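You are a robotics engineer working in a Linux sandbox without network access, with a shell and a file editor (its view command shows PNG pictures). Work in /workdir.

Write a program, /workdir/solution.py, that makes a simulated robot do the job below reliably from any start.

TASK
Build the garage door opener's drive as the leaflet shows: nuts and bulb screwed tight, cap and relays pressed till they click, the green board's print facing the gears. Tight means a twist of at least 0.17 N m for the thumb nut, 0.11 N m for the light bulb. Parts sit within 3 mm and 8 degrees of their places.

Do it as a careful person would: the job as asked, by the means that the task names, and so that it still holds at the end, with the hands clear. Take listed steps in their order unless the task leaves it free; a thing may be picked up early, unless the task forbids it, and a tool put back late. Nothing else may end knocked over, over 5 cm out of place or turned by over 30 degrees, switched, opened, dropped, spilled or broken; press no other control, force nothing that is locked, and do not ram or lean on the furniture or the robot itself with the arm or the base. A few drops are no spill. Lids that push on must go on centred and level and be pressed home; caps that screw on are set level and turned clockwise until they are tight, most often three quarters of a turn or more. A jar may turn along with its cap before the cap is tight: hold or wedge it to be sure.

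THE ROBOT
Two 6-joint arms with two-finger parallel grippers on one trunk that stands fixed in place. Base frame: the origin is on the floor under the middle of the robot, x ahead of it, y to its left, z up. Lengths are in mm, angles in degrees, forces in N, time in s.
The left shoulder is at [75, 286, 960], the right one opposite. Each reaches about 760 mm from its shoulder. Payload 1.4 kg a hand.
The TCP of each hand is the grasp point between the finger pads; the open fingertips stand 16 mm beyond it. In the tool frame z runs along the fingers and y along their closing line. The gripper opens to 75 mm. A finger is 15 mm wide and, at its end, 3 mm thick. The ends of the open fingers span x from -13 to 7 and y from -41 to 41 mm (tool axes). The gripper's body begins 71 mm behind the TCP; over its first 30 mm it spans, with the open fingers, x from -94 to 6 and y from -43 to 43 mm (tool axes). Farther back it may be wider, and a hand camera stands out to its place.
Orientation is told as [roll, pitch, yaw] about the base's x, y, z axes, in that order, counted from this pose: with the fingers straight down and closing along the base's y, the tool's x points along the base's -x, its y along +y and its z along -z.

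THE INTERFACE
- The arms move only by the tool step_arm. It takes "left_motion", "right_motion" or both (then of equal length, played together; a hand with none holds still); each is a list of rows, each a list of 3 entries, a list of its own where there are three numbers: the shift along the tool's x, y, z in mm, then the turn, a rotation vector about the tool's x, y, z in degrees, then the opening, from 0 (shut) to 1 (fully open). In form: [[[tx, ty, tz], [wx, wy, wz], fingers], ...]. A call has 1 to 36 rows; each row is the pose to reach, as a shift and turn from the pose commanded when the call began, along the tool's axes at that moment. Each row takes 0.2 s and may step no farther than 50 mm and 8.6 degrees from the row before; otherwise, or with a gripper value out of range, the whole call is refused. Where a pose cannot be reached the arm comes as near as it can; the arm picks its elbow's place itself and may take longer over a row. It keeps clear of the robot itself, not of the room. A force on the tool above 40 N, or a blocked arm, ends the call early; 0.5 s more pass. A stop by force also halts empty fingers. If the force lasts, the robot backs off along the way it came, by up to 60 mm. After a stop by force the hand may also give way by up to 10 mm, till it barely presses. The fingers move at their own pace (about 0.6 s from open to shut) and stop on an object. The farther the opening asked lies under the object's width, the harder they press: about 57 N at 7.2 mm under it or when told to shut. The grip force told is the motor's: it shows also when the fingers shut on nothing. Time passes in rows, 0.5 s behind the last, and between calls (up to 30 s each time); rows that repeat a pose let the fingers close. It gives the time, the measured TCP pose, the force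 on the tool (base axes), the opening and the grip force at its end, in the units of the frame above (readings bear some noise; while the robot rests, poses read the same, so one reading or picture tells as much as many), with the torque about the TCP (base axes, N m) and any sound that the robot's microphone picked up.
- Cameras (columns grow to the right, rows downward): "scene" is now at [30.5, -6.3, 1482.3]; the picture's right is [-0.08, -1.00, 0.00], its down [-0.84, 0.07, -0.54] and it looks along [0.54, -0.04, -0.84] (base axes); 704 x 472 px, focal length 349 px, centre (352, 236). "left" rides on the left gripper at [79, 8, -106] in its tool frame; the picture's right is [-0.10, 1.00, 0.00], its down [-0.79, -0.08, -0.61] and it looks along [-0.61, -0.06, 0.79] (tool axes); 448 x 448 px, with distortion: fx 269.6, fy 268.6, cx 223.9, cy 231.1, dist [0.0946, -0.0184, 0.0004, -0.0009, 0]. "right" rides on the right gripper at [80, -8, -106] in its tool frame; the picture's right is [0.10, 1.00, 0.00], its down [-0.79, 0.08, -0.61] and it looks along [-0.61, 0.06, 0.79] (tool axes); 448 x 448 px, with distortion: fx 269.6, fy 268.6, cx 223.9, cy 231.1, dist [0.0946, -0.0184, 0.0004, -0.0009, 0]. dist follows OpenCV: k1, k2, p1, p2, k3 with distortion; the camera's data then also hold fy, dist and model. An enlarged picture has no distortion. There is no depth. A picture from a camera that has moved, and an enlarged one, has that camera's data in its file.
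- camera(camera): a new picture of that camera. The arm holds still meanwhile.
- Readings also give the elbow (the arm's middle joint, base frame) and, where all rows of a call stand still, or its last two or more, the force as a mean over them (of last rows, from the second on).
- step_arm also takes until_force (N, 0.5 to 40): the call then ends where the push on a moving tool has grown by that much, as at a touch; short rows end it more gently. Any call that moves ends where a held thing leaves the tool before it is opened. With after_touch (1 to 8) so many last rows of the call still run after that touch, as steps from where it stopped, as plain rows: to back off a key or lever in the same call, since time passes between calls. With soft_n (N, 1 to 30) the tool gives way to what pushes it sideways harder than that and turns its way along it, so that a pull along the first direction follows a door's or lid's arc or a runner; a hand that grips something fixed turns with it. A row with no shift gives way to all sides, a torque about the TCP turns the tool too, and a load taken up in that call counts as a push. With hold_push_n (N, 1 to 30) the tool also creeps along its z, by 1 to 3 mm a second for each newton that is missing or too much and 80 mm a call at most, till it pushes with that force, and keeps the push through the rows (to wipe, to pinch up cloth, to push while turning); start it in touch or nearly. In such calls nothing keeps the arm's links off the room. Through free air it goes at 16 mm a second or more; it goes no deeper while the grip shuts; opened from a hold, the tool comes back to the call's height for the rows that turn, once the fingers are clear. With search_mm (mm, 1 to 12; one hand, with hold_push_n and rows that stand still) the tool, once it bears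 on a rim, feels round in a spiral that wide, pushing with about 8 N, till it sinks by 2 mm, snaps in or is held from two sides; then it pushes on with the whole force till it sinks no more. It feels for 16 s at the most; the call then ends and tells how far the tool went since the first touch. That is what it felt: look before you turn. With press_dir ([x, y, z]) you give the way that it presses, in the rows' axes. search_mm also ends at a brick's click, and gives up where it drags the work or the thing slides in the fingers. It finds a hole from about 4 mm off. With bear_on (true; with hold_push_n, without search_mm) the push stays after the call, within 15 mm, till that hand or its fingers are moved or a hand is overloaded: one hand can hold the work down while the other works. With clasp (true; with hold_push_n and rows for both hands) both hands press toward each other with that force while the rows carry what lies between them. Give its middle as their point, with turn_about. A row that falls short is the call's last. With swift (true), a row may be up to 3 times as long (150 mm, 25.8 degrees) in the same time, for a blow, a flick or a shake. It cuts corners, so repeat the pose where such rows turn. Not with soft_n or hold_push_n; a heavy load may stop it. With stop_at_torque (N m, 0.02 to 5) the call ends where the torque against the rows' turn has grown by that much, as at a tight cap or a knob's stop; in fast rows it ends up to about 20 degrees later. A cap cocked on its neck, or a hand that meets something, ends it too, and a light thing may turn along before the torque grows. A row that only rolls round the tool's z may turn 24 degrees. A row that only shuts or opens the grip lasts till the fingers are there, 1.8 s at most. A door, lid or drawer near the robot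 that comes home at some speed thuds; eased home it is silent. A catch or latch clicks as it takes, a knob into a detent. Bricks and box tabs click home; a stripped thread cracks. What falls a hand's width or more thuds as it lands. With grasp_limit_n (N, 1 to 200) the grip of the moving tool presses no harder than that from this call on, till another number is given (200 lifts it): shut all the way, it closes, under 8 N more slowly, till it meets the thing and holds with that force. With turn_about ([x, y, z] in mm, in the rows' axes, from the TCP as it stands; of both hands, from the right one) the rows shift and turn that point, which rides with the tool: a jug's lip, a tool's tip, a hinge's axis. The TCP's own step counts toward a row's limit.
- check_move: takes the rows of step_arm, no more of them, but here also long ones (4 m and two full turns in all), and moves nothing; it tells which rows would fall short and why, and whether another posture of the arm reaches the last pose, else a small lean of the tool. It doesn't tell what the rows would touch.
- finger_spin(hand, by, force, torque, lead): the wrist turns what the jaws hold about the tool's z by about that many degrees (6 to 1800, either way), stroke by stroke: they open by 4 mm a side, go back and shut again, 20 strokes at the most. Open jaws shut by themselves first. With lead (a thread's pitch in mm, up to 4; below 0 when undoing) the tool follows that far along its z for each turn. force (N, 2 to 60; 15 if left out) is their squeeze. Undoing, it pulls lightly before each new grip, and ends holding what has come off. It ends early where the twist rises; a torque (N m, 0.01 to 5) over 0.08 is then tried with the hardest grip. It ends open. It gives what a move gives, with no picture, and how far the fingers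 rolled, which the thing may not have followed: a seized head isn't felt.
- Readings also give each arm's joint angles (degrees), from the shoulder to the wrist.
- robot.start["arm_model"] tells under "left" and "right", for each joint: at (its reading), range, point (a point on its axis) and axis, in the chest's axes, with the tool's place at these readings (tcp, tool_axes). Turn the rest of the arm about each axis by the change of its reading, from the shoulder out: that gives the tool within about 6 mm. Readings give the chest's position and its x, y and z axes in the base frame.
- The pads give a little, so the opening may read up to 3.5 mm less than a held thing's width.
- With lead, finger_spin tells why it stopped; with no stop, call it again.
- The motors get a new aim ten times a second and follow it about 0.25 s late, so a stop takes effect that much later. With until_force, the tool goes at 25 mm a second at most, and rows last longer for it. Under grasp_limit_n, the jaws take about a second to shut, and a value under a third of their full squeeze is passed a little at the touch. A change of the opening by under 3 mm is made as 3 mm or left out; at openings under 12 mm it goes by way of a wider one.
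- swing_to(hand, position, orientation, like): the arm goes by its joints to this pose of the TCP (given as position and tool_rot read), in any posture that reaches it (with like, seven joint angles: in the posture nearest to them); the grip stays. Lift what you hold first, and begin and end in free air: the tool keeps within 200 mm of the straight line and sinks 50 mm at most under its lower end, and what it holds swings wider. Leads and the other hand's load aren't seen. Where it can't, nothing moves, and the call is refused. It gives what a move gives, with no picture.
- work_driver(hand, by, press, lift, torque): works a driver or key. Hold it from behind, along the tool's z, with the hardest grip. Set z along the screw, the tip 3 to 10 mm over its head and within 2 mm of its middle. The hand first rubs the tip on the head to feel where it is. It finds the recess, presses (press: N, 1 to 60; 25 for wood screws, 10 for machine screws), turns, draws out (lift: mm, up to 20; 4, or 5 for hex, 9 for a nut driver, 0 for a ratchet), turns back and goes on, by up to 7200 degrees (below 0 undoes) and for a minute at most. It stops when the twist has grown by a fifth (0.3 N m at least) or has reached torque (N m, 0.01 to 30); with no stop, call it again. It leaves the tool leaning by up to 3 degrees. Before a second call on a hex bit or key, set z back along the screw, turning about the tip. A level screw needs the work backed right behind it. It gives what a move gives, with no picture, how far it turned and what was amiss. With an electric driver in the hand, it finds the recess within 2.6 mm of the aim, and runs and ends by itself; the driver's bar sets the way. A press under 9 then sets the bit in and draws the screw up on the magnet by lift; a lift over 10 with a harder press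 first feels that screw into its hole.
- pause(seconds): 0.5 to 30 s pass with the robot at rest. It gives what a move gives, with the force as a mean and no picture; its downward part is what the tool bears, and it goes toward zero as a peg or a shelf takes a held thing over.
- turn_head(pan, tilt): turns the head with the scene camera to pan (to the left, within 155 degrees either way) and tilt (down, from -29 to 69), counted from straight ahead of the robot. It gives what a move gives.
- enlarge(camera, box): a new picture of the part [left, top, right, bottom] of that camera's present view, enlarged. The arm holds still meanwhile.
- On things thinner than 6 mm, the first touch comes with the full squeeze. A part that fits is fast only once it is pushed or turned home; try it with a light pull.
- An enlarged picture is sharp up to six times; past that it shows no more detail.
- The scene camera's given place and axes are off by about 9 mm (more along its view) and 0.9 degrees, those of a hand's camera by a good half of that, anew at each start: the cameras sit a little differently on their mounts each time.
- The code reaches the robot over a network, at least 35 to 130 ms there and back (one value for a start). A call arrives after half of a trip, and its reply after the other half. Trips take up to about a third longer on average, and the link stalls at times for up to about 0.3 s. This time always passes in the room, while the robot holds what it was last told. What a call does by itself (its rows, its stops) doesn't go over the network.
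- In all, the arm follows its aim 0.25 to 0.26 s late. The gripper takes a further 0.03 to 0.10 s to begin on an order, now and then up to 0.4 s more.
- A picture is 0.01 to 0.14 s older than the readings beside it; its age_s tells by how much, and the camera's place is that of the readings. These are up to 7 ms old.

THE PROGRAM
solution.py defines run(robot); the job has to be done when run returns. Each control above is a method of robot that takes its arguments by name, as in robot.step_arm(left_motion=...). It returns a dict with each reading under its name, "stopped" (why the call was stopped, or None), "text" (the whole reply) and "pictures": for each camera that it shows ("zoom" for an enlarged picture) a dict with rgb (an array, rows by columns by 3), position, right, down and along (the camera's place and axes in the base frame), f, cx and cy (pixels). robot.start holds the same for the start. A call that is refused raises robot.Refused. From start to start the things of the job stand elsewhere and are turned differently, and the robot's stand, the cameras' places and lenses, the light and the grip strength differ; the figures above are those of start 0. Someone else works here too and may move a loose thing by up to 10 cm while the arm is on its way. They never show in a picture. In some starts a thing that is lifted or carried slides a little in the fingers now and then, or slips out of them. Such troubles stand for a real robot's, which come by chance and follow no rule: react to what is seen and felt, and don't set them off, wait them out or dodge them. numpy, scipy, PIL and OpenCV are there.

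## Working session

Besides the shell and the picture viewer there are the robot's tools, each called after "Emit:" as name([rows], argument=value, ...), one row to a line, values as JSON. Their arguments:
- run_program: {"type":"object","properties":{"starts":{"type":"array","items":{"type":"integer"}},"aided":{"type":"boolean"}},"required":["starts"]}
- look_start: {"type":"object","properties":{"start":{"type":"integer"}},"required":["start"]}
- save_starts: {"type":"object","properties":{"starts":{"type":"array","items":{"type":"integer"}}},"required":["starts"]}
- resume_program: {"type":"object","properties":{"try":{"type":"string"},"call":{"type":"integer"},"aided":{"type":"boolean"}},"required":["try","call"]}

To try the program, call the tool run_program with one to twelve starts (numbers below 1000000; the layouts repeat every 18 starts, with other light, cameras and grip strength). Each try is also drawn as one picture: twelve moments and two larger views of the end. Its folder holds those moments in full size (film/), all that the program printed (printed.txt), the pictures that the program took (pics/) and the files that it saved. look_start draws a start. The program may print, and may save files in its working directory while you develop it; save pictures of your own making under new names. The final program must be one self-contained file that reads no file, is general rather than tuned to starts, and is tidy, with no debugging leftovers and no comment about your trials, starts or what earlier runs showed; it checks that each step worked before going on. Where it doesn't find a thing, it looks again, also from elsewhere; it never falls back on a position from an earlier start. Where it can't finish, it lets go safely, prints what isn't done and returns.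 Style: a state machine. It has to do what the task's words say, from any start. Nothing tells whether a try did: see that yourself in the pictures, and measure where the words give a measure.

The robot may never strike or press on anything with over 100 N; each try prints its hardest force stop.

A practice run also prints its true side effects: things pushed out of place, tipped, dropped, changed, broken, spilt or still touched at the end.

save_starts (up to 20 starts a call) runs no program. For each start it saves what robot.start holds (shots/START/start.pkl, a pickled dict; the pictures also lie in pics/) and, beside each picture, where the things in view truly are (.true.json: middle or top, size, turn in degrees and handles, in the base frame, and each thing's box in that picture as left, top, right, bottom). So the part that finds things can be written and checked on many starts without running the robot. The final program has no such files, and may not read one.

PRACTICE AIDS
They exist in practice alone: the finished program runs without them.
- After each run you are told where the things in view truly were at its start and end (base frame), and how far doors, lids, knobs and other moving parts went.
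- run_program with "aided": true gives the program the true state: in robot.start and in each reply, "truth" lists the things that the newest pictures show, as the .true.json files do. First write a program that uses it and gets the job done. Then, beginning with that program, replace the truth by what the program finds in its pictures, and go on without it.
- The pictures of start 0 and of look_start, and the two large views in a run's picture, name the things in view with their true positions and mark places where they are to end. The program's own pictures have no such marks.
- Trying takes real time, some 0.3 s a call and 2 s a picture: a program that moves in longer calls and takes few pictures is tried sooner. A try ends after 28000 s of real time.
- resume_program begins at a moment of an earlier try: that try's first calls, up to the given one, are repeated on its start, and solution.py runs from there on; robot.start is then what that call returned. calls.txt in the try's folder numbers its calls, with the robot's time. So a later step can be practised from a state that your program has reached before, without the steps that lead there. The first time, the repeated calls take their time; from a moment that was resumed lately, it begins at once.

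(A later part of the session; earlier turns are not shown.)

```bash
cd /workdir; cat src/j_job.py
```

```text
# ---------------------------------------------------------------------------------------------
# The job, as a state machine
# ---------------------------------------------------------------------------------------------
State = enum.Enum('State', 'SURVEY CALIBRATE NEXT LOCATE SEARCH STUDY APPROACH GRASP INSPECT HANDOVER SET_DOWN CARRY '
                           'INSERT PRESS RELEASE VERIFY PUSH SCREW RECOVER FINISH DONE')
SEEN = 0.42           # the least score of a sighting that is believed


class Job:
    TROUBLES_PER_STEP, HANDOVERS_PER_PICK = 10, 7

    def __init__(self, robot):
        self.world = World(robot)
        self.hands = [Hand(robot, 'left'), Hand(robot, 'right')]
        self.todo = list(STEPS)
        self.step = self.plan = self.hand = self.part = self.pick = self.offer = None
        self.spin, self.short, self.width, self.conviction, self.turned = np.eye(4), 0.0, 0.0, 0.0, 0.0
        self.troubles = self.handovers = self.insertions = 0
        self.fastened = False

    def run(self, state=State.SURVEY):
        while state is not State.DONE and self.troubles <= self.TROUBLES_PER_STEP + 3:
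            try:
                debug_state(self, state)
                state = getattr(self, state.name.lower())()
            except (Trouble, self.world.robot.Refused) as trouble:
                state = self.setback(trouble, State.RECOVER)
        print('not done: ' + ', '.join(step.name for step in self.todo) if self.todo else 'the drive is built')

    def setback(self, trouble, state):
        """Tells of a trouble, and goes on with that state unless there have been too many."""
        print(f'{self.step.name if self.step else "setting up"}: {trouble}')
        self.troubles += 1
        return state if self.step and self.troubles <= self.TROUBLES_PER_STEP else State.FINISH

    @property
    def kind(self):
        return self.step.kind

    def travel(self, hand, T):
        other = self.hands[self.hands[0] is hand]
        hand.follow(route(self.world, hand, T, other))

    def park(self, *hands):
        for hand in hands:
            if norm(hand.tool[:3, 3] - hand.home[:3, 3]) > 30:
                self.travel(hand, hand.home)

    def missing(self):
        """How many parts of each kind are neither built in nor known to lie somewhere."""
        return collections.Counter(step.kind for step in self.todo) - collections.Counter(t.kind for t in self.world.loose)

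    def bearings(self, hand, doubt=4.0):
        """Sets the hand that brings a part right by the chassis: by its own camera, and by the head's if need be."""
        if hand.take_bearings(self.world, doubt) and not self.step.hidden:
            return
        world, kind = self.world, self.kind
        view, X = world.look_at_chassis(world.chassis.X), hand.tool @ hand.held.X
        others = [(hand_solids(hand.gap), hand.tool)]
        chassis = world.refit_chassis(world.chassis.X, view, others=others + [(kind.shape, X)])
        if chassis is None or world.moved(chassis) > 5:
            world.follow_chassis()
            raise Trouble('the chassis is not where it was')
        view.T = world.chassis.X @ inv(chassis) @ view.T
        others += world.in_the_way(view, apply(X, kind.middle))
        ray = np.r_[unit(X[:3, 3] - view.T[:3, 3]), 0, 0, 0]
        stiffness, across = spread(2.5, 1) + 100 * np.outer(ray, ray), np.eye(6) - np.outer(ray, ray)
        match = search(kind.shape, [X], view, stiffness, 7 * view.scale(X[:3, 3]), others, reaches=(7, 5, 3, 3))[0]
        debug_watch(hand, kind, view, match, X, others)
        if match.score > SEEN + 0.08 and match.count > 40:
            match.information = across @ match.information @ across
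            hand.set_right(match.X @ inv(X), match)

    def way_round(self, view, X, before):
        """A sighted pose, turned over if the pictures so far speak for that."""
        kind = self.kind
        agreement = round(kind.face @ X[:3, :3].T @ before[:3, :3] @ kind.face)
        conviction = self.conviction * agreement + kind.telling(view, X)
        self.conviction = min(abs(conviction), 2.0)
        return X @ kind.flip if conviction < 0 else X

    def sight(self, hand, thing, shift=3.0, turn=4.0, rivals=()):
        """Fits a part that is not in the hand, in a new picture."""
        view = hand.look_at(thing.kind, thing.X, 6 + 3 * shift)
        others = self.world.in_the_way(view, thing.middle, thing)
        return view, hand.sight(thing.kind, view, thing.X, others, shift, turn, rivals)

    def view_closely(self, thing, earlier):
        """Takes the hand that is best placed for it to where it sees a part well."""
        options = [(*viewpoint(self.world, hand, thing, earlier), hand) for hand in self.hands]
        cost, T, hand = min(options, key=lambda option: option[0] + norm(thing.middle - option[2].linkage.base) / 60)
        if cost >= NEVER:
            raise Trouble('no hand gets near the part')
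        self.park(self.plan.other(hand))
        hand.set_gap(FULLY_OPEN)
        self.travel(hand, T)
        return hand

    # Getting to know the bench and the hands

    def survey(self):
        world = self.world
        for hand in self.hands:
            hand.swing(hand.home)
        for pan, tilt in World.HEAD_POSES:
            world.turn_head(pan, tilt)
            if world.find_fixtures():
                world.review(afresh=True)
                world.find_parts(self.missing(), world.views, world.look_at)
                return State.CALIBRATE
        raise Trouble('the chassis and its trays are not to be seen')

    def calibrate(self):
        over = self.world.chassis.X[:3, 3] + 190 * EZ
        for hand in self.hands:
            hand.set_gap(FULLY_OPEN)
            bearing, doubt, fingers = heading(over - hand.linkage.base), 20.0, hand.find_fingers()
            for turn, lean, back in ((0, 20, 130), (35, 25, 90), (-35, 25, 90), (0, 45, 20)):
                self.travel(hand, pose(aim(bearing + turn, lean), over - back * level(bearing + turn / 2)))
                fingers = fingers or hand.find_fingers()
                if fingers and hand.take_bearings(self.world, doubt):
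                    doubt = 8.0
            self.park(hand)
            if not hand.calibration.sightings:
                raise Trouble(f'the {hand.side} camera finds neither its fingers nor the chassis')
        return State.NEXT

    def next(self):
        if not self.todo:
            return State.FINISH
        self.step, self.part, self.spin = self.todo[0], None, np.eye(4)
        self.troubles, self.turned, self.fastened = 0, 0.0, False
        self.plan = Plan(self.world, self.hands, self.step)
        return State.LOCATE

    # Finding and taking a part

    def locate(self):
        world = self.world
        self.park(*self.hands)
        entered = [thing for thing in self.candidates() if self.misplaced(thing.X)[0] < 25]
        world.review(afresh=not self.missing())
        world.loose += [thing for thing in entered if thing not in world.loose]
        world.follow_chassis()
        world.find_parts(self.missing(), world.views, world.look_at)
        if not self.candidates():
            known, world.loose = world.loose, []
            world.find_parts(collections.Counter([self.kind]), world.views, world.look_at)
            found = [thing.middle for thing in world.loose]
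            world.loose += [thing for thing in known if all(norm(thing.middle - at) > 20 for at in found)]
        parts = self.candidates()
        if len(parts) > 1:
            parts.sort(key=lambda thing: (self.misplaced(thing.X)[0] > 25, self.plan.pick(thing, self.hands).cost))
        self.part = parts[0] if parts else None
        return State.STUDY if parts else State.SEARCH

    def search(self):
        """Looks for the part from elsewhere, with the hands' cameras."""
        world = self.world
        for hand, T in lookouts(world, self.hands):
            self.park(self.plan.other(hand))
            hand.set_gap(FULLY_OPEN)
            self.travel(hand, T)
            view = hand.look_around()
            view.wood = world.bare_wood(view)
            look_at = functools.partial(hand.look_around, wood=view.wood)
            world.find_parts(collections.Counter([self.kind]), [view], look_at, least=0.75)
            debug_search(world, view, self.kind)
            if self.candidates():
                self.part = self.candidates()[0]
                return State.STUDY
        world.mistakes = []
        raise Trouble('the part is not to be seen')

    def candidates(self):
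        return [thing for thing in self.world.loose if thing.kind is self.kind]

    def rivals(self):
        """The other poses in which the part might lie."""
        kind, middle = self.kind, self.part.middle
        return [([kind.at(R, middle) for R in kind.rests], 0.7, 0.02), ([kind.at(R, middle) for R in kind.leans], 8, -0.04)]

    def adopt(self, hand, seen):
        """Takes a hand's sighting as the part's pose, and sets the hand right by where the part must rest."""
        kind, world, before = self.kind, self.world, hand.tool
        middle = apply(seen, kind.middle)
        if world.chassis.distance(middle[None] * (1, 1, 0) + world.table * EZ, 1)[0] < 0.5:
            hand.take_bearings(world, 8.0)
            self.part.X = hand.tool @ inv(before) @ seen
            return
        for point, eye in ((self.part.middle, world.camera.T[:3, 3]), (middle, middle + 500 * EZ)):
            expected = apply(world.rested(kind, kind.at(seen[:3, :3], point), eye), kind.middle)
            if norm(expected - middle) < 8:
                hand.calibration.learn(hand.q, shifted(before, expected - middle), recentred(spread(1.5, 2), before[:3, 3] - middle))
                break
        self.part.X = hand.tool @ inv(before) @ seen

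    def study(self):
        """Looks at the part from near by, till it is clear how it lies. If that fails, it is looked for anew."""
        part, kind, views, self.conviction = self.part, self.kind, [], 0.0
        try:
            while len(views) < 3:
                hand = self.view_closely(part, views)
                view, match = self.sight(hand, part, 6, 6, self.rivals())
                views.append(view)
                if match.score > SEEN:
                    self.adopt(hand, max(kind.ways(self.way_round(view, match.X, part.X)), key=lambda way: way[2, 2]))
                    if self.conviction > 0.6 or len(views) == 3:
                        self.hand = hand
                        return State.VERIFY if self.near_seat(part.X, 4) else State.APPROACH
                elif len(views) > 1:
                    break
            raise Trouble('the part is not where it seemed to be')
        except (Trouble, self.world.robot.Refused):
            self.world.forget(part)
            raise

    def approach(self):
        part = self.part
        self.pick = self.plan.pick(part, self.hands)
        if self.pick.cost >= NEVER:
            self.world.forget(part)
            raise Trouble('no hand can take the part')
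        hand = self.hand = self.pick.hand
        self.park(self.plan.other(hand))
        hand.set_gap(max(self.pick.gap, 55))
        self.travel(hand, shifted(part.X @ self.pick.G, HOVER * EZ))
        match = self.sight(hand, part, 5, 4)[1]
        if match.score < SEEN:
            raise Trouble('the part is no longer where it was')
        self.adopt(hand, match.X)
        again = self.plan.pick(part, [hand], near=hand.tool)
        self.pick = again if again.cost < NEVER else self.pick
        debug('pick', hand.side, self.pick.cost, 'lean', self.plan.grips.lean[self.pick.family], 'width', self.pick.width, self.pick.gap,
              'seat', self.plan.seating[hand][self.pick.family], 'tilt', angle(part.X[:3, 2], EZ), part.middle)
        if norm(difference(part.X @ self.pick.G, hand.tool)[3:]) > 15:
            self.travel(hand, shifted(part.X @ self.pick.G, HOVER * EZ))
        hand.retreat = shifted(part.X @ self.pick.G, HOVER * EZ)
        hand.set_gap(self.pick.gap if self.pick.gap > 40 else 40)
        hand.glide(shifted(part.X @ self.pick.G, 32 * EZ))
        match = self.sight(hand, part)[1]
        if match.score < SEEN:
            raise Trouble('the part is no longer where it was')
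        part.X = match.X
        return State.GRASP

    def close_on(self, hand, X, grip, side):
        """Takes hold of the part at X, coming from that side."""
        for distance, tolerances in ((16, (1.2, 1.8)), (0, (1.3, 1.8, 2.5))):
            T = shifted(X @ grip.G, distance * side)
            hand.follow(hand.line(T), 10, within=2.5)
            for within in tolerances:
                hand.settle(T, within)
        debug('reached', apply(inv(X @ grip.G), hand.tool[:3, 3]))
        hand.grip(self.kind.squeeze, grip.width)
        debug('closed', hand.gap, grip.width, apply(inv(X @ grip.G), hand.tool[:3, 3]))
        held = inv(hand.tool) @ X
        held[1, 3] = inv(grip.G)[1, 3]
        hand.held, self.width = Thing(self.kind.shape, self.plan.grips.squaring[grip.family] @ held, self.kind), hand.gap + 1

    def grasp(self):
        hand = self.hand
        self.plan.count_try(hand, self.pick.family)
        hand.set_gap(self.pick.gap)
        self.close_on(hand, self.part.X, self.pick, EZ)
        self.world.loose.remove(self.part)
        self.handovers, self.insertions, self.turned, self.fastened = 0, 0, 0.0, False
        hand.back_off()
        return State.INSPECT

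    def has_part(self, hand):
        return hand.held is not None and hand.gap > max(0.3, self.width - 9)

    def check_hold(self, hand, thorough=False):
        """Looks how the part sits in the fingers, if the view is free; tells by how far its ends have moved in them."""
        if not self.has_part(hand):
            raise Trouble('the part has left the fingers')
        kind, X = self.kind, hand.tool @ hand.held.X
        point, axis = apply(hand.tool, GRIP_POINT), hand.tool[:3, 1]
        view = hand.look_at(kind, X, 14)
        others = self.world.in_the_way(view, apply(X, kind.middle))
        free, shown = (len(seen_edges(kind.shape, X, view, hand.in_the_way() + more)[0]) for more in ([], others))
        if shown < 0.7 * free:
            debug('hidden', shown, free)
            return 0.0
        swung = [([turned(X, axis * a, point)], 3, -0.01) for a in (-8, -4, 4, 8)]
        match = hand.sight(kind, view, X, others, 2.5, 3, swung if thorough else ())
        if match.score < 0.5:
            swung = [([turned(X, axis * a, point) for a in range(-60, 61, 10)], 8, -0.04)]
            match = max(match, hand.sight(kind, view, X, others, 6, 6, swung), key=lambda m: m.evidence)
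        if match.score < SEEN - 0.05:
            raise Trouble('the part is not to be seen in the fingers')
        seen = self.way_round(view, match.X, X)
        hand.held.X = inv(hand.tool) @ seen
        if kind.round:
            self.spin = self.spin @ kind.spin(heading((inv(X) @ seen)[:3, 0]))
        ends = [0 * EZ, kind.height * EZ] if kind.round else kind.skin
< truncated lines 298-335 >
...raise Trouble('the other hand does not see the part')
            X = match.X
        taker.set_gap(max(handover.width + 9, 16))
        self.close_on(taker, X, handover, -(X @ handover.G)[:3, 2])
        giver.held, giver.retreat, taker.retreat, self.hand = None, giver.tool @ pose(at=-50 * EZ), None, taker
        giver.set_gap(max(giver.gap + 10, 16))
        giver.back_off()
        self.park(giver)
        return State.INSPECT

    def put_down(self, hand):
        T = resting_place(self.world, hand)
        self.travel(hand, shifted(T, HOVER * EZ))
        hand.retreat = hand.tool
        hand.follow(hand.line(shifted(T, -3 * EZ)), 8, within=4)
        self.world.loose.append(Thing(self.kind.shape, T @ hand.held.X, self.kind))
        self.let_go(hand)

    def set_down(self):
        self.put_down(self.hand)
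        raise Trouble('the part has been put down to be taken anew')

    def let_go(self, hand):
        """Takes off any push, opens the fingers and lifts them clear."""
        hand.relax()
        hand.set_gap(max(self.width + 7, 15))
        hand.held = None
        hand.back_off()

    # Seating it

    def over_seat(self, height, aside=(0, 0, 0), turn=(0, 0, 0)):
        """The tool's pose that has the held part so high over its seat, and so far off it in the chassis' axes."""
        X = self.world.seat(self.step) @ pose(rot(turn), height * EZ + aside) @ self.spin
        return X @ inv(self.hand.held.X)

    def off_seat(self):
        """Where the held part's foot is, counted from its seat in the chassis' axes."""
        return (inv(self.world.seat(self.step)) @ self.hand.tool @ self.hand.held.X)[:3, 3]

    def misplaced(self, X):
        """How far the part at X is from its seat sideways and upward, and by what angle it is turned from it."""
        kind, seat = self.kind, self.world.seat(self.step)
        off = apply(X, kind.middle) - apply(seat, kind.middle)
        ways = kind.ways(X)
        if kind.round:
            return norm(off[:2]), off[2], angle(ways[:, :3, 2], EZ).min()
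        return norm(off[:2]), off[2], norm(difference(ways[:, None] @ kind.spins, seat)[..., 3:]).min()

    def near_seat(self, X, within):
        aside, up, turn = self.misplaced(X)
        return aside < within and -2 * within < up < within + self.step.rest * bool(self.step.thread) and turn < 2.4 * within

    def carry(self):
        self.travel(self.hand, self.over_seat(self.step.entry + ABOVE_ENTRY))
        self.bearings(self.hand, 6.0)
        return State.INSPECT if self.check_hold(self.hand) > 4 else State.INSERT

    def lower(self, aside, gate):
        """Lowers the held part through a gate, to its seat or to over the next gate, working it past what it catches
        on. Tells if it has arrived."""
        hand, step = self.hand, self.step
        last = gate == step.gates[-1]
        goal, lowest = (self.short + step.rest, self.short - 2) if last else (step.gates[-1] + 10, step.gates[-1] + 8)
        stalls, drift = 0, np.zeros(3)
        twists = (6 if self.kind.round else 2) * np.array([0, 1, 0, -1, 0, 1, 0, -1, 0])
        while stalls < (4 if gate == step.entry or not self.kind.round else 2):
            before = self.off_seat()
            if stalls:
                poses = np.array([self.over_seat(0, aside + drift, twist * EZ) for twist in twists])
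                hand.bear_down(poses, self.world.seat(step)[:3, 3], 2 + stalls)
                drift -= 0.8 * (self.off_seat() - aside) * (1, 1, 0)
            else:
                stage = 11 if before[2] > gate - 5 else 25
                hand.follow(hand.line(self.over_seat(max(before[2] - stage, lowest), aside)), stage / 2.2, within=5)
            off = self.off_seat()
            debug('lowered', stalls, off, 'entry', gate)
            arrived = off[2] < min(goal + 2, gate - 3)
            astray = norm(off[:2]) > (3.0 if self.kind is BOARD else 4.5) + off[2] / 30
            if arrived or astray:
                return arrived and not (astray and last)
            stalls = 0 if before[2] - off[2] > (2.5 if stalls else 7.5) else stalls + 1
        return off[2] < min(goal + 4, gate - 4)

    def line_up(self, height, aside, turn=(0, 0, 0)):
        """Comes down to just over the seat, and makes sure there of the hand's place. Tells if it is near enough."""
        hand = self.hand
        hand.glide(self.over_seat(height, aside, turn), 10)
        self.bearings(hand)
        for _ in range(3):
            if norm((self.off_seat() - aside)[:2]) > (1.5 if self.step.hidden else 0.9):
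                hand.settle(self.over_seat(height, aside, turn), 0)
        debug('aligned', self.off_seat(), aside)
        return norm((self.off_seat() - aside)[:2]) < 2.5

    def cant_in(self, attempt):
        """Starts the board in its guides: one corner goes in first and feels for its guide's back, then the other."""
        hand, entry = self.hand, self.step.entry
        poses = np.array([self.over_seat(entry, side * EX, 8 * side * EY) for side in (-1, 1)])
        costs = pose_costs(self.world, hand, poses, hand_spheres(self.width, margin=5), (0, 12))
        side = (-1, 1)[np.argmin(costs + 4 * np.roll((0, 1), attempt))]
        hand.follow(hand.line(self.over_seat(entry + ABOVE_ENTRY, -2 * side * EX, 8 * side * EY)), 10)
        if not self.line_up(entry + 9, -2 * side * EX, 8 * side * EY):
            return False
        for height, along, cant in ((entry - 2.5, -2, 8), (entry - 3, 4, 8), (entry - 7, 3, 0)):
            hand.follow(hand.line(self.over_seat(height, along * side * EX, cant * side * EY)), 4, within=4)
            debug('canted', side, self.off_seat(), rotvec(inv(self.world.seat(self.step)) @ hand.tool @ hand.held.X))
        return True

    def pass_gate(self, gate):
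        """Tries to get the part through a gate, aiming a little differently each time. Tells if that has worked, and
        gives up early if the part has moved in the fingers."""
        hand, step = self.hand, self.step
        first = gate == step.entry
        for attempt in range(7 if first else 10):
            aside = (0.8 + 0.25 * attempt if first else 0.9) * level(137 * attempt + 60 * self.insertions)
            aside *= attempt + self.insertions > 1 and not step.hidden
            ready = self.cant_in(attempt) if self.kind is BOARD else self.line_up(gate + 5, aside)
            if ready and self.lower(aside, gate):
                return True
            hand.relax()
            hand.follow(hand.line(shifted(hand.tool, (gate + (17 if first else 11) - self.off_seat()[2]) * EZ)), 8, within=3)
            if self.check_hold(hand) > 4:
                return False
        raise Trouble('the part does not go in')

    def insert(self):
        hand, step = self.hand, self.step
        self.insertions += 1
        hand.retreat, hand.sounds = self.over_seat(step.entry + ABOVE_ENTRY), ''
        if all(self.pass_gate(gate) for gate in step.gates):
            return State.PRESS if step.click else State.RELEASE
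        hand.back_off()
        return State.INSPECT

    def press(self):
        """Presses the held part home. A relay that does not click stays in its socket, to be pushed from above."""
        self.fastened = self.hand.hears_click(self.over_seat(0), self.world.seat(self.step)[:3, 3], self.step.click)
        if not self.fastened and self.kind is not RELAY:
            raise Trouble('the part does not click')
        return State.RELEASE

    def release(self):
        hand, world = self.hand, self.world
        self.part = Thing(self.kind.shape, world.seat(self.step) @ self.spin, self.kind)
        if self.step.thread:
            self.part.X[2, 3] += min(self.off_seat()[2], self.step.rest)
        world.loose.append(self.part)
        hand.retreat = shifted(hand.tool, min(40, hand.retreat[2, 3] - hand.tool[2, 3]) * EZ)
        self.let_go(hand)
        self.fastened &= 'pop' not in hand.sounds
        return State.VERIFY

    def on_axis(self, view, X):
        """A sighted pose, slid along the line of sight toward the seat by what the distance is in doubt."""
        middle, slides = apply(X, self.kind.middle), np.linspace(-5, 5, 51)
        moves = np.outer(slides, unit(middle - view.T[:3, 3]))
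        off = middle + moves - apply(self.world.seat(self.step), self.kind.middle)
        return shifted(X, moves[np.argmin(norm(np.minimum(off, (np.inf, np.inf, 0))) ** 2 + 0.04 * slides ** 2)])

    def verify(self):
        """Looks whether the part sits where it should, from other sides too if the first view leaves doubt."""
        hand, part, views, misplaced = self.hand, self.part, [], None
        hand.set_gap(max(hand.gap, 55))
        while len(views) < 3:
            hand = self.view_closely(part, views) if views else hand
            oriented = hand.take_bearings(self.world, 6.0 if views else 4.0)
            view, match = self.sight(hand, part, 4, 0.5 if self.kind is BULB else 3)
            views.append(view)
            if not oriented or match.score < SEEN or match.count < 60:
                continue
            X = self.way_round(view, self.on_axis(view, match.X), part.X)
            debug('verify', match.score, apply(inv(self.world.chassis.X), X[:3, 3]) - self.step.seat[:3, 3], np.array(self.misplaced(X)))
            if self.near_seat(X, 3.5 if self.turned else 2.6):
                part.X, self.hand = shifted(self.world.seat(self.step) @ self.spin, self.misplaced(X)[1] * EZ), hand
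                return self.fasten()
            if match.score > SEEN + 0.15:
                misplaced = X
        if self.turned > 400:
            return self.setback('the part is not to be seen on its thread', self.fasten())
        if misplaced is None:
            self.world.loose.remove(part)
            raise Trouble('the part is not to be seen in its place')
        part.X = misplaced
        return self.setback('the part does not sit in its place', State.APPROACH)

    def fasten(self):
        """What comes next for a part that sits in its place."""
        step = self.step
        if step.thread and (not self.fastened or self.misplaced(self.part.X)[1] > 1 + 0.7 * step.thread.lead):
            if self.fastened or self.turned > 720 * (1 + step.rest / step.thread.lead):
                self.fastened = False
                return self.setback('the part has not screwed home', State.SCREW)
            return State.SCREW
        if step.click and not self.fastened:
            return State.PUSH
        self.world.loose.remove(self.part)
        self.part.X = self.world.seat(step) @ self.spin
        self.world.placed[step] = self.part
        self.todo.remove(step)
        return State.NEXT

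    def come_over(self, hand, T):
        """Brings an empty hand over a pose in the chassis."""
        self.hand = hand
        self.park(self.plan.other(hand))
        self.travel(hand, shifted(T, ABOVE_ENTRY * EZ))
        hand.retreat, hand.sounds = hand.tool, ''
        hand.take_bearings(self.world, 6.0)

    def push(self):
        """Presses the part home with the tips of the shut fingers."""
        hand, T = plan_push(self.world, self.hands, self.part)
        self.come_over(hand, T)
        hand.set_gap(0)
        hand.glide(shifted(T, 5 * EZ), 10)
        hand.follow(hand.line(T), 5, within=3)
        self.fastened = hand.hears_click(T, self.part.middle, self.step.click + 5)
        hand.back_off()
        return State.VERIFY if self.fastened else self.setback('the part does not click', State.APPROACH)

    def stroke(self, hand, poses, squeeze, gap):
        """Grips the part, turns it through these poses or till it resists more than a tight one must, and comes back
        open. Tells at what share of the way it resisted, if it did."""
        path, push = hand.joints(poses), min(2 + 1.5 * self.troubles, 6)
        if not np.isfinite(path).all():
            raise Trouble(f'the {hand.side} arm cannot reach that far')
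        hand.grip(squeeze, self.width)
        aims = hand.trail(hand.paced(path, 36))
        resisted = hand.turn(aims + [hand.pushing(q, self.part.middle, push) for q in aims], 1.3 * self.step.thread.tight)
        reached = np.argmin(norm(path - hand.q))
        debug('stroke', squeeze, resisted, reached, hand.twist)
        hand.relax()
        hand.set_gap(gap)
        hand.follow(path[reached::-1], 44)
        return resisted, reached / (len(path) - 1)

    def screw(self):
        """Turns the part on by some strokes, or till it resists twice running, the second time at once. The squeeze
        lets the fingers slip well before the thread is harmed."""
        thread, stroke = self.step.thread, plan_stroke(self.world, self.hands, self.step)
        hand, self.width, sweep = stroke.hand, stroke.width, np.ptp(stroke.angles)
        poses, height = self.world.seat(self.step) @ self.kind.spin(stroke.angles) @ stroke.G, self.misplaced(self.part.X)[1]
        debug('screwing', hand.side, stroke.angles[[0, -1]], angle(stroke.G[:3, 2], -EZ), height)
        hand.set_gap(stroke.gap)
        self.come_over(hand, shifted(poses[0], max(height, 0) * EZ))
        hand.glide(shifted(poses[0], max(height, 0) * EZ), 10)
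        hand.take_bearings(self.world)
        hand.settle(shifted(poses[0], max(height, 0) * EZ))
        resisted = False
        for _ in range(10):
            squeeze = thread.squeeze * np.clip(1 - 0.4 * height / thread.lead, 1, 1.5)
            before = resisted
            resisted, share = self.stroke(hand, shifted(poses, max(height, 0) * EZ), squeeze, stroke.gap)
            self.part.X[2, 3] = self.world.seat(self.step)[2, 3] + max(height, 0)
            self.turned += share * sweep
            height -= thread.lead * share * sweep / 360
            self.fastened = before and resisted and share * sweep < 50
            if self.fastened:
                break
        hand.back_off()
        return State.VERIFY

    # Trouble and the end

    def free_hands(self):
        for hand in self.hands:
            if not self.has_part(hand):
                hand.held = None
                if hand.retreat is not None and hand.opening == 0:
                    hand.relax()
                    hand.set_gap(max(hand.gap + 9, 16))
        for hand in sorted(self.hands, key=lambda hand: hand.held is not None):
            hand.back_off()
        return next((hand for hand in self.hands if hand.held), None)

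    def recover(self):
        holder = self.free_hands()
        if holder is None:
            return State.VERIFY if self.part in self.world.loose and self.near_seat(self.part.X, 2.6) else State.LOCATE
        self.hand = holder
        self.park(self.plan.other(holder))
        return State.INSPECT if self.troubles % 3 else State.SET_DOWN

    def finish(self):
        holder = self.free_hands()
        if holder:
            self.put_down(holder)
        if self.world.chassis:
            self.park(*self.hands)
        return State.DONE


def run(robot):
    Job(robot).run()
```

```bash
cd /workdir; cat src/g_hand.py src/h_plan.py
```

```text
# ---------------------------------------------------------------------------------------------
# A hand: it moves by joint aims that make up for friction, and pushes by aiming past its place
# ---------------------------------------------------------------------------------------------
def chassis_from_near(view, X, doubt, others):
    """Fits the chassis in the picture of a hand whose place is in doubt by about so many millimetres."""
    eye, stiffness = view.T[:3, 3], spread(doubt, doubt / 4)
    ray = unit(X[:3, 3] - eye)
    tries = itertools.product(range(-3, 4), range(-2, 3)) if doubt > 10 else [(0, 0)]
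    poses = [turned(shifted(X, 0.75 * doubt * farther * ray), doubt / 7 * roll * ray, eye) for farther, roll in tries]
    match = search(CHASSIS, poses, view, stiffness, 3.5 * doubt, others, best=5, turning=True)[0]
    return fit(CHASSIS, match.X, [view], match.X, stiffness, (5, 3, 3), others)


class Hand:
    ROW_SHIFT, ROW_TURN, ROWS = 46.0, 8.0, 36

    def __init__(self, robot, side):
        self.robot, self.side = robot, side
        self.linkage = Linkage(robot.start, side)
        self.calibration = Calibration(self.linkage)
        self.opening, self.squeeze = 1.0, 200
        self.sag = np.zeros(6)
        self.sounds, self.held, self.retreat = '', None, None
        self.note(robot.start)
        self.aim = None
        self.lens = robot.start['pictures'][side]
        self.mount = inv(self.read_pose) @ View(self.lens).T
        outward = 1 if side == 'left' else -1
        self.home = pose(aim(40 * outward, 0), (190, 510 * outward, 960))

    def note(self, reply):
        self.reply = reply
        self.read_pose = pose(from_rpy(reply[self.side + '_tool_rot']), reply[self.side + '_position'])
        q = self.linkage.angles(reply[self.side + '_joint angles'])
        miss = difference(self.read_pose, self.linkage.forward(q))
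        self.q = q + np.clip(np.linalg.lstsq(self.linkage.jacobian(q), miss, rcond=1e-4)[0], -0.5, 0.5)
        self.gap = reply[self.side + '_finger_gap']
        self.sounds += ' '.join(line for line in reply['text'].splitlines() if 'sound' in line or 'heard' in line)

    @property
    def tool(self):
        return self.calibration.tool(self.q)

    def joints(self, T):
        return self.calibration.joints(T)

    # Moving

    def swing(self, T):
        """Goes by the robot's own means to a pose as the joints read it, which makes the aim known."""
        self.note(self.robot.swing_to(hand=self.side, position=T[:3, 3].tolist(),
                                      orientation=[float(a) for a in to_rpy(T[:3, :3])]))
        self.aim = self.linkage.inverse(T)

    def play(self, aims, **options):
        """Sends joint aims as rows, with more rows between them where a step would be too long."""
        if self.aim is None:
            self.swing(self.read_pose)
        aims = np.r_[[self.aim], aims]
        poses = self.linkage.forward(aims)
        steps = difference(poses[1:], poses[:-1])
        parts = np.ceil(np.maximum(norm(steps[:, :3]) / self.ROW_SHIFT, norm(steps[:, 3:]) / self.ROW_TURN) + 1e-6)
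        aims = np.concatenate([np.linspace(a, b, int(n) + 1)[1:] for a, b, n in zip(aims, aims[1:], parts)])
        for batch in np.array_split(aims, (len(aims) - 1) // self.ROWS + 1):
            relative = inv(self.linkage.forward(self.aim)) @ self.linkage.forward(batch)
            rows = [[T[:3, 3].tolist(), rotvec(T).tolist(), self.opening] for T in relative]
            self.note(self.robot.step_arm(**{self.side + '_motion': rows}, **options))
            self.aim = batch[-1]
            if self.reply['stopped']:
                self.aim = None
                raise Trouble(f'the {self.side} arm was stopped: {self.reply["stopped"]}')

    def turn(self, aims, torque):
        """Turns what the fingers hold, and tells whether it resisted with that torque. It may slip in them."""
        try:
            self.play(aims, stop_at_torque=torque)
        except Trouble:
            if 'torque' not in self.reply['stopped'] and 'left the tool' not in self.reply['stopped']:
                raise
        return 'torque' in (self.reply['stopped'] or '')

    def trail(self, path):
        """The aims that drag the sticky joints along a path of joint angles."""
        lead = np.zeros(6) if self.aim is None else np.clip(self.aim - self.q - self.sag, -FRICTION, FRICTION)
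        aims = []
        for q, step in zip(path, np.diff(np.r_[[self.q], path], axis=0)):
            lead = np.clip(lead + 4 * step, -FRICTION, FRICTION)
            aims.append(q + lead + self.sag)
        return np.array(aims)

    def paced(self, path, pace):
        """One posture for each row along a path, starting and ending gently; pace is mm a row at most."""
        path = np.r_[[self.q], path]
        poses = self.linkage.forward(path)
        steps = difference(poses[1:], poses[:-1])
        lengths = [norm(steps[:, :3]), 5.5 * norm(steps[:, 3:]), 4 * abs(np.diff(path, axis=0)).max(1)]
        way = np.r_[0, np.cumsum(np.max(lengths, 0) + 1e-6)]
        speed = np.ones(int(way[-1] / pace) + 4)
        speed = np.minimum(speed, np.minimum(np.arange(len(speed)) + 1, np.arange(len(speed), 0, -1) * 0.7 - 0.4) / 3)
        done = np.cumsum(speed) / speed.sum() * way[-1]
        return np.stack([np.interp(done, way, column) for column in path.T], -1)

    def follow(self, path, pace=38, within=1.6):
        """Goes along a path of postures, and makes sure that it has arrived within so many degrees."""
        if not np.isfinite(path).all():
            raise Trouble(f'the {self.side} arm cannot reach that far')
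        self.play(self.trail(self.paced(path, pace)))
        debug_follow(self, path[-1])
        if abs(self.q - path[-1]).max() > within:
            self.swing(self.read_pose)
            if abs(self.q - path[-1]).max() > within + 2:
                raise Trouble(f'the {self.side} arm has fallen short')

    def line(self, T, start=None):
        """The postures along the straight way to a pose."""
        start = self.tool if start is None else start
        return self.joints(np.array([nudged(start, t * difference(T, start)) for t in np.linspace(0, 1, 9)[1:]]))

    def glide(self, T, pace=20):
        """Goes straight to a pose, and learns from where it comes to rest unless that tells of a touch."""
        path = self.line(T)
        self.follow(path, pace)
        if norm(difference(T, self.tool)[:3]) < 5:
            self.sag = np.clip(self.sag + 0.15 * (path[-1] - self.q), -0.35, 0.35)

    def settle(self, T, within=0.9):
        """Corrects the joints that have stuck short of a pose."""
        goal = self.joints(T)
        if norm(difference(T, self.tool)[:3]) > within and np.isfinite(goal).all():
            miss = goal - self.q
            pulling = np.sign(miss) == np.sign(self.aim - self.q - self.sag)
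            aims = np.where(pulling, self.aim + miss, goal + self.sag + np.sign(miss) * FRICTION)
            self.play([np.where(abs(miss) > 0.1, aims, self.aim)])

    def relax(self):
        """Takes off any push."""
        if self.aim is None:
            self.swing(self.read_pose)
        elif abs(self.aim - self.q - self.sag).max() > 1:
            self.play(np.linspace(self.aim, self.q + self.sag, 4)[1:])

    def back_off(self):
        """Goes straight back to where it last was free, or as far that way as it reaches."""
        if self.retreat is not None:
            self.relax()
            path, self.retreat = self.line(self.retreat), None
            path = path[np.isfinite(path).all(1)]
            if len(path):
                self.follow(path, 14, within=3)

    def pushing(self, q, point, force):
        """How far the aim must lie past the posture q to push down with a force at a point."""
        J = self.linkage.jacobian(q)
        torque = cross(point - self.calibration.tool(q)[:3, 3], -force * EZ) / 1000
        return (-force * J[2] / 1000 / DEG + J[3:].T @ torque) / STIFFNESS

    def bear_down(self, poses, point, force):
        """Goes through these poses at the height where the tool is, while it pushes down at a point."""
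        path = self.joints(shifted(poses, (self.tool[2, 3] - poses[0, 2, 3]) * EZ))
        if not np.isfinite(path).all():
            path = np.tile(self.q, (len(poses), 1))
        lead = np.clip(4 * np.diff(np.r_[path[:1], path], axis=0), -FRICTION, FRICTION)
        aims = path + lead + self.sag + self.pushing(self.q, point, force)
        self.play([(self.aim + aims[0]) / 2, *aims])

    def hears_click(self, T, point, most):
        """Pushes down at a point from about this pose, ever harder, till something clicks or slips, or up to a force."""
        for force in range(7, most + 1, 5):
            if 'snap' in self.sounds or 'click' in self.sounds or norm((self.tool - T)[:2, 3]) > 5:
                break
            self.bear_down(np.array([T] * 4), point, force)
            debug('press', force, (self.tool - T)[:3, 3], self.sounds, self.reply[self.side + '_contact_force'])
        return 'snap' in self.sounds or 'click' in self.sounds

    # The fingers

    def set_gap(self, gap, **options):
        self.opening = float(np.clip(gap / FULLY_OPEN, 0, 1))
        self.note(self.robot.step_arm(**{self.side + '_motion': [[[0, 0, 0], [0, 0, 0], self.opening]]}, **options))

    def grip(self, squeeze, width):
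        """Shuts the fingers, and checks by their gap that they hold something of this width."""
        self.set_gap(0, **({} if squeeze == self.squeeze else dict(grasp_limit_n=squeeze)))
        self.squeeze = squeeze
        if self.gap > width + 1:
            self.note(self.robot.pause(seconds=1))
        if not max(width - 7, 0.3) < self.gap < width + 3:
            raise Trouble('the fingers did not close on the part')

    @property
    def twist(self):
        """The torque with which the hand turns something clockwise."""
        return self.reply[self.side + '_torque'][2]

    def spheres(self):
        return hand_spheres(self.gap)

    # The camera

    def look(self, point=None, radius=0.0):
        """A picture of all the camera sees, or of so much around a point."""
        size = np.array(self.lens['rgb'].shape[1::-1])
        box = [0, 0, *map(int, size)]
        if point is not None:
            local = apply(inv(self.tool @ self.mount), point + radius * np.r_[np.eye(3), -np.eye(3)])
            uv = local[:, :2] / np.maximum(local[:, 2:], 20)
            square = np.minimum(np.sum(uv ** 2, 1, keepdims=True), 1.5)
            k1, k2 = self.lens['dist'][:2] if 'dist' in self.lens else (0, 0)
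            box = zoom_box(uv * (1 + k1 * square + k2 * square ** 2) * self.lens['f'] + (self.lens['cx'], self.lens['cy']), size)
        view = View(self.robot.enlarge(camera=self.side, box=box)['pictures']['zoom'], steady=False)
        view.T = self.tool @ self.mount
        return view

    def look_around(self, point=None, radius=0.0, wood=None):
        """A picture in which to look for parts as in the scene camera's, with the fingers masked."""
        view = self.look(point, radius)
        view.steady, view.wood, view.free = True, wood, 1 - view.silhouette(*self.in_the_way()[0], 3)
        return view

    def in_the_way(self):
        return [(finger_solids(self.gap), self.tool)]

    def find_fingers(self):
        """Learns how the camera sits on the hand, from the open fingers' outline."""
        view = self.look()
        match = search(finger_outline(), [self.tool], view, spread(6, 0.5), 55, reaches=(20, 14, 10, 7, 5, 3))[0]
        debug(self.side, 'fingers', round(match.score, 2), difference(inv(match.X) @ view.T, self.mount))
        if match.score > 0.65:
            self.mount = inv(match.X) @ view.T
        return match.score > 0.65

    def look_at(self, kind, X, margin):
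        return self.look(apply(X, kind.middle), np.hypot(kind.width, kind.height) / 2 + margin)

    def sight(self, kind, view, X, others, shift=3.0, turn=4.0, rivals=()):
        """Fits a part that is about at X, or else in a rival pose. Rivals come in groups: their poses, how
        far they may be tilted, and a bonus to their score."""
        middle, others = apply(X, kind.middle), others + self.in_the_way()
        matches = []
        for poses, tilt, bonus in [([X], turn, 0), *rivals]:
            stiffness = recentred(spread(shift, (tilt, tilt, max(tilt, turn))), X[:3, 3] - middle)
            match = kind.sightings(poses, view, stiffness, 2.5 * shift * view.scale(middle), others)[0]
            matches.append((match.evidence + bonus * match.count ** 0.5, match))
        match = max(matches, key=lambda entry: entry[0])[1]
        debug_sight(self, kind, view, match, X)
        return match

    def take_bearings(self, world, doubt=4.0):
        """Learns from the chassis where the hand truly is. Tells whether enough of it was to be seen."""
        view, chassis = self.look(), world.chassis.X
        others = self.in_the_way() + [(thing.shape, thing.X) for thing in [*world.placed.values(), *world.loose]]
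        others += [(self.held.shape, self.tool @ self.held.X)] if self.held else []
        for doubt, least in ((doubt, 0.55), (max(12.0, 1.5 * doubt), 0.6)):
            match = chassis_from_near(view, chassis, doubt, others)
            debug_bearings(self, view, match, difference(chassis @ inv(match.X) @ self.tool, self.tool))
            if match.count < (90 if self.calibration.sightings else 600):
                break
            if match.score > least:
                self.set_right(chassis @ inv(match.X), match)
                return True
        return False

    def set_right(self, move, match):
        """Takes in that the tool is truly where this move takes it, as far as that match can tell."""
        self.calibration.learn(self.q, move @ self.tool, recentred(match.information, self.tool[:3, 3] - match.X[:3, 3]))
# ---------------------------------------------------------------------------------------------
# Planning: which hand takes a part how, whether it must change hands, and the ways between
# ---------------------------------------------------------------------------------------------
NEVER = 1e3
HOVER = 65.0          # over a part before it is taken
ABOVE_ENTRY = 22.0    # over the place where a part enters its seat
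ROOMY = 20.0          # the clearance wanted on the way
HANDOVER_COST = 12.0


def slack_cost(slack):
    return np.where(slack < 2.5, NEVER, np.maximum(0, 16 - slack) ** 2 / 18)


def clearance_cost(clearance, least=-2.0):
    return np.where(clearance < least, NEVER, np.maximum(0, 8 - clearance) ** 2 / 8 + 20 * np.maximum(0, 1 - clearance))


def load_spheres(kind, X):
    """Small spheres on the skin of a part whose pose in the hand is X."""
    points = apply(X, kind.skin[::3])
    return np.c_[points, np.ones(len(points))]


class Grips:
    """All the ways to hold a kind of part. G holds the tool's poses in the part's frame, by family and spin.
    A family that comes at the part askew has a square one as its parent, and a move by which the part squares
< truncated lines 293-362 >
...  room = np.full((len(heights), len(poses)), 99.0)
    for k in np.roll(np.arange(len(heights)), 1 - len(shorts)):
        live = (reach < NEVER) & (room[len(shorts) - 1:].min(0) > -2)
        if live.any():
            room[k, live] = world.clearance(shifted(poses[live], heights[k] * EZ), spheres, enough=8)
    room = np.minimum.accumulate(room[::-1])[::-1]
    costs = clearance_cost(room[:len(shorts)]) + 8 * np.maximum(0, 3 - room[2:len(shorts) + 2]) + 1.2 * shorts[:, None]
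    lean = np.arccos(np.clip(-G[..., 2, 2], -1, 1)) / DEG
    cost = (reach + costs.min(0)).reshape(lean.shape) + (lean / 35) ** 2 + (G[..., 2, 0] > 0.1) + 8 * (width < 5)
    return cost, shorts[costs.argmin(0)].reshape(lean.shape)


def family_costs(world, hand, step):
    """For each family of grips, the least cost of seating the part with it."""
    grips = grips_of(step.kind)
    costs = np.full(len(grips.G), NEVER)
    for width in set(grips.width):
        some = (grips.width == width) & (abs(grips.lean) <= 80) & grips.square
        if some.any():
            costs[some] = seating(world, hand, step, grips.G[some], width)[0].min(1)
    return costs[grips.parent] + grips.cost


MEETINGS = np.array([pose(aim(bearing, lean, roll), (x, y, 990)) @ pose(at=-GRIP_POINT)
                     for x, y in ((400, 0), (470, 0), (380, 90), (380, -90))
                     for bearing in range(-120, 121, 20) for lean in range(-10, 111, 20) for roll in range(-100, 101, 20)])
Handover = collections.namedtuple('Handover', 'cost giving family G width')


def slack_from(hand, poses, back):
    """The least slack of an arm at each pose, and so far back from it along the tool."""
    slack = hand.linkage.slack(hand.joints(poses))
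    live = slack > 3
    slack[live] = np.minimum(slack[live], hand.linkage.slack(hand.joints(poses[live] @ pose(at=-back * EZ))))
    return slack


def meetings_of(giver):
    """The poses in which a hand can offer a part, and their costs."""
    slack = slack_from(giver, MEETINGS, 50)
    return MEETINGS[slack > 6], slack_cost(slack[slack > 6])


def crossings(grips, giver, taker):
    """For each two families, the least cost of a takeover from the first to the second that both arms can make."""
    first, second, costs, across = grips.takeovers
    least = np.full((len(grips.G),) * 2, NEVER)
    meetings, giving = meetings_of(giver)
    for meeting in np.random.default_rng(0).permutation(meetings[giving < 3])[:150]:
        some = np.flatnonzero(costs < least[first, second] - 2)
        some = some[slack_from(taker, meeting @ across[some], HOVER) > 10]
        np.minimum.at(least, (first[some], second[some]), costs[some])
    return least[grips.parent]


def plan_handover(kind, giver, taker, held, width, worth):
    """Where the giver, whose pose in the part's frame is held, offers the part, and how the taker grips it.
    The worth of each family of grips is what it costs the taker to go on with it."""
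    grips, best = grips_of(kind), Handover(NEVER, *[None] * 4)
    meetings, giving = meetings_of(giver)
    options = grips.takeover(held, width) + worth[:, None]
    for family, spin in zip(*np.unravel_index(np.argsort(options, None)[:150], options.shape)):
        cost, G = options[family, spin], grips.G[family, spin]
        if cost >= best.cost:
            break
        taking = meetings @ inv(held) @ G
        costs = cost + giving + slack_cost(slack_from(taker, taking, HOVER) - 3) + taking[:, 2, 2] + meetings[:, 2, 2] + 1
        if costs.min() < best.cost:
            best = Handover(costs.min(), meetings[np.argmin(costs)], family, G, grips.width[family])
    return best


Pick = collections.namedtuple('Pick', 'cost hand family G width gap')
NO_PICK = Pick(NEVER, *[None] * 5)


class Plan:
    """What each hand can do toward one step."""

    def __init__(self, world, hands, step):
        self.world, self.hands, self.step, self.grips = world, hands, step, grips_of(step.kind)
        self.seating = {hand: family_costs(world, hand, step) for hand in hands}
        self.tries = {hand: np.zeros(len(self.grips.G)) for hand in hands}

    def other(self, hand):
        return self.hands[self.hands[0] is hand]

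    def count_try(self, hand, family):
        """Makes grips like this one dearer."""
        grips = self.grips
        self.tries[hand] += (abs(grips.lean - grips.lean[family]) < 15) & (grips.width == grips.width[family])

    def worth(self):
        """By hand and family, the cost of getting the part seated, changing hands as often as need be."""
        worth, crossing = self.seating, {hand: crossings(self.grips, hand, self.other(hand)) for hand in self.hands}
        for _ in range(6):
            onward = {hand: (crossing[hand] + worth[self.other(hand)]).min(1) + HANDOVER_COST for hand in self.hands}
            worth = {hand: np.minimum(self.seating[hand], self.grips.cost + onward[hand]) for hand in self.hands}
        return worth

    def handover(self, giver, held, width):
        taker = self.other(giver)
        return plan_handover(self.step.kind, giver, taker, held, width, self.worth[taker] + 7 * self.tries[taker])

    def picks(self, hand, thing, near):
        """For each family, the best way for this hand to take the part; where room is short, with the fingers
        opened less, or less far down."""
        grips, best = self.grips, {}
        for width, (room, back, cost) in itertools.product(set(grips.width), ((14, 0, 0), (8, 0, 1.5), (6, 3, 6))):
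            families, gap = np.flatnonzero(grips.width == width), min(max(width + room, 16), FULLY_OPEN)
            G = grips.G[families] @ pose(at=-back * EZ)
            poses = thing.X @ G
            costs = pose_costs(self.world, hand, poses, hand_spheres(gap), (0, 25, HOVER), thing) + cost
            costs += (np.arccos(np.clip(-poses[..., 2, 2], -1, 1)) / DEG / 45) ** 2 + 4 * self.tries[hand][families, None]
            costs += 0 if near is None else norm(difference(poses, near)[..., 3:]) / 15
            for family, row, ways in zip(families, costs, G):
                if row.min() < best.get(family, NO_PICK).cost:
                    best[family] = Pick(row.min(), hand, family, ways[np.argmin(row)], width, gap)
        return list(best.values())

    def pick(self, thing, hands, near=None):
        """The best way to take a part, all told. If a tool pose is given, grips that lie near it are preferred."""
        options = [option for hand in hands for option in self.picks(hand, thing, near)]
        direct = [option._replace(cost=option.cost + self.seating[option.hand][option.family]) for option in options]
        best = min(direct + [NO_PICK], key=lambda option: option.cost)
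        if best.cost > HANDOVER_COST + 6:
            for option in sorted(options, key=lambda option: option.cost + self.worth[option.hand][option.family])[:10]:
                cost = option.cost + self.grips.cost[option.family] + HANDOVER_COST
                if cost < best.cost:
                    cost += self.handover(option.hand, option.G, option.width).cost
                    best = min(best, option._replace(cost=cost), key=lambda option: option.cost)
        return best


def viewpoint(world, hand, thing, earlier):
    """The cost and the tool's pose of a close look at a part's side and face, unlike the earlier views."""
    kind, middle = thing.kind, thing.middle
    outward, size = heading(middle - hand.linkage.base), max(kind.height, kind.width)
    turn, lean, far = np.array(list(itertools.product(range(-90, 91, 15), range(0, 61, 10), (0, 30, 70)))).T
    poses = pose(aim(outward + turn, lean), middle) @ pose(at=-np.outer(45 + size / 2 + far, EZ) - 42 * EX)
    eyes = (poses @ hand.mount)[:, :3, 3]
    costs = pose_costs(world, hand, poses, hand_spheres(FULLY_OPEN) + (0, 0, 0, 8), (0, 20)) + far / 25 + abs(turn) / 90
    costs += 25 * (abs(unit(eyes - middle) @ thing.X[:3, :3] @ kind.face) - 0.7) ** 2
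    for view in earlier:
        costs += np.maximum(0, 40 - angle(eyes - middle, view.T[:3, 3] - middle)) / 3
    skin, others = apply(thing.X, kind.skin[::4]), world.things(thing)
    others = [(other.shape, inv(other.X)) for other in others if other.distance(middle[None], 0)[0] < 120]
    best = np.argsort(costs)[:60]
    for k in best:
        hidden = [shape.hides(apply(back, skin), apply(back, eyes[k]), -1.0) for shape, back in others]
        costs[k] += 12 * np.any(hidden, 0).mean()
    k = best[np.argmin(costs[best])]
    return costs[k], poses[k]


def lookouts(world, hands):
    """Hands with tool poses from which their cameras overlook the trays and the chassis, from several sides."""
    lean, far = np.array(list(itertools.product(range(0, 51, 10), (190, 160, 130)))).T
    spheres = hand_spheres(FULLY_OPEN) + (0, 0, 0, ROOMY)
    for turns_tried, hand in itertools.product(((-45, 45), (0,)), hands):
        for thing, turn in itertools.product((world.trays[hand.side], world.chassis), turns_tried):
            R = aim(heading(thing.middle - hand.linkage.base) + turn, lean)
            poses = pose(R, thing.X[:3, 3]) @ pose(at=np.outer(far, (0.33, 0, -0.94)) - 50 * EX)
            costs = pose_costs(world, hand, poses, spheres, (0,)) + lean / 10 - far / 30
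            if costs.min() < NEVER / 2:
                yield hand, poses[np.argmin(costs)]


def resting_place(world, hand):
    """The tool's pose that puts the held part down on a free spot of a tray, as steadily as can be."""
    kind = hand.held.kind
    grid = [(x, y, TRAY_TOP) for x in range(-75, 76, 25) for y in range(-75, 76, 25)]
    spots = np.concatenate([apply(tray.X, grid) for tray in world.trays.values()])
    rings = [np.c_[radius * AROUND + 6 * EZ, np.zeros(8)] for radius in range(5, 66, 10)]
    room = np.cumprod([world.clearance(pose(at=spots), ring) > 5 for ring in rings], 0).sum(0)
    crowding = 3 * np.maximum(0, max(kind.width, kind.height) / 20 + 3 - room) + abs(norm(spots - hand.linkage.base) - 480) / 30
    R = aim(*np.array(list(itertools.product(range(-90, 91, 30), range(-30, 81, 5), range(-45, 46, 15)))).T)
    X = pose(R) @ hand.held.X
    ups = np.concatenate([(rest @ kind.spins[:, :3, :3])[:, 2] for rest in kind.rests])
    unsteady = np.arccos(np.minimum((X[:, 2, :3] @ ups.T).max(1), 1)) / DEG / 2 + 2 * (R[:, 2, 2] - X[:, 2, 2])
    foot = np.c_[apply(X, kind.middle[None])[:, 0, :2], apply(X, kind.skin)[..., 2].min(1)]
    best = np.argsort(crowding)[:4]
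    poses = pose(R, spots[best, None] - foot)
    costs = pose_costs(world, hand, poses, hand_spheres(hand.gap + 10), (1, HOVER)) + unsteady + crowding[best, None]
    if costs.min() >= NEVER:
        raise Trouble('there is no place to put the part down')
    return poses.reshape(-1, 4, 4)[np.argmin(costs)]


Stroke = collections.namedtuple('Stroke', 'cost hand G width gap angles')


def plan_stroke(world, hands, step):
    """The hand and grip with which a part can be turned farthest, and the part's angles through a stroke. Where
    room is short, the fingers open less and come nearer to things."""
    grips, best = grips_of(step.kind), Stroke(NEVER, *[None] * 5)
    width, pitch = grips.width[0], 360 / len(step.kind.spins)
    families = np.flatnonzero(grips.square & (grips.width == width) & (grips.cost < 2) & (abs(grips.lean) <= 60))
    poses = shifted(world.seat(step), EZ) @ grips.G[families]
    for hand, (room, most, extra) in itertools.product(hands, ((10, 4, 0), (8, 6, 2.5), (6, 12, 5), (6, 50, 8))):
        free = pose_costs(world, hand, poses, hand_spheres(width + room + 1), (0, step.rest + ABOVE_ENTRY)) < most
        for family, row in zip(families, free):
            for first in np.flatnonzero(row & ~np.roll(row, 1)):
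                count = min(np.argmin(np.roll(row, -first)), 10)
                cost = grips.cost[family] + abs(grips.lean[family]) / 12 + extra - count + 4 * (count < 4)
                if count > 2 and cost < best.cost:
                    angles = pitch * (first + np.linspace(count - 1, 0, 2 * count))
                    best = Stroke(cost, hand, grips.G[family, 0], width, width + room, angles)
    if best.cost >= NEVER:
        raise Trouble('no hand can turn the part')
    return best


def plan_push(world, hands, part):
    """The hand and the tool's pose that have the shut fingers' tips on top of a part."""
    R = aim(*np.array(list(itertools.product(range(-90, 91, 15), range(0, 41, 5)))).T)
    poses = pose(R, part.middle + part.kind.middle) @ pose(at=-FINGERTIP)
    costs = np.array([pose_costs(world, hand, poses, hand_spheres(0, margin=10), (0, ABOVE_ENTRY), part) for hand in hands])
    costs += 20 * R[:, 2, 2]
    side, best = np.unravel_index(np.argmin(costs), costs.shape)
    if costs[side, best] > NEVER / 2:
        raise Trouble('no hand can press the part')
    return hands[side], poses[best]


def route(world, hand, T, bystander):
    """Postures that take the hand, and what it holds, up, across and down to a pose, clear of everything."""
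    spheres = np.r_[hand.spheres(), load_spheres(hand.held.kind, hand.held.X)] if hand.held else hand.spheres()
    theirs = bystander.spheres()

    def room(path):
        poses = hand.calibration.tool(path)
        points = apply(poses, spheres[:, :3]).reshape(-1, 3)
        gaps = (scipy.spatial.distance.cdist(points, apply(bystander.tool, theirs[:, :3])) - theirs[:, 3]).min(1)
        return min(world.clearance(poses, spheres, enough=ROOMY).min(), (gaps - np.tile(spheres[:, 3], len(poses))).min(), ROOMY)

    def climbs(end):
        """Ways up from one end, leaning out where the arm is short. One is roomy if it is no tighter than that end."""
        inward, foot = unit((hand.linkage.base - end[:3, 3]) * (1, 1, 0)), hand.joints(end[None])
        yield 0, ROOMY, foot
        for rise in (20, 45, 90, 150):
            top = shifted(end, np.clip(world.table + 120 + rise - end[2, 3], rise / 5, rise) * EZ)
            tops = np.array([nudged(top, k * np.r_[7 * inward, 2.5 * cross(EZ, inward)]) for k in range(18)])
            path = hand.line(tops[np.argmax(hand.linkage.slack(hand.joints(tops)) > 0)], end)
            if hand.linkage.slack(path[-1]) > 0 and np.isfinite(path).all():
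                yield rise, ROOMY if room(path) > room(foot) - 2 else room(path), np.r_[foot, path]

    if not np.isfinite(hand.joints(T)).all():
        raise Trouble(f'the {hand.side} arm cannot reach that far')
    best, best_room = None, 4.0
    for up, down in sorted(itertools.product(climbs(hand.tool), climbs(T)), key=lambda ways: ways[0][0] + ways[1][0]):
        if min(up[1], down[1]) > best_room:
            across = np.linspace(up[2][-1], down[2][-1], 60)
            least = min(up[1], down[1], room(across))
            if least > best_room:
                best, best_room = np.r_[up[2], across, down[2][::-1]], least
    if best is None:
        raise Trouble(f'the {hand.side} hand finds no free way')
    return best
```

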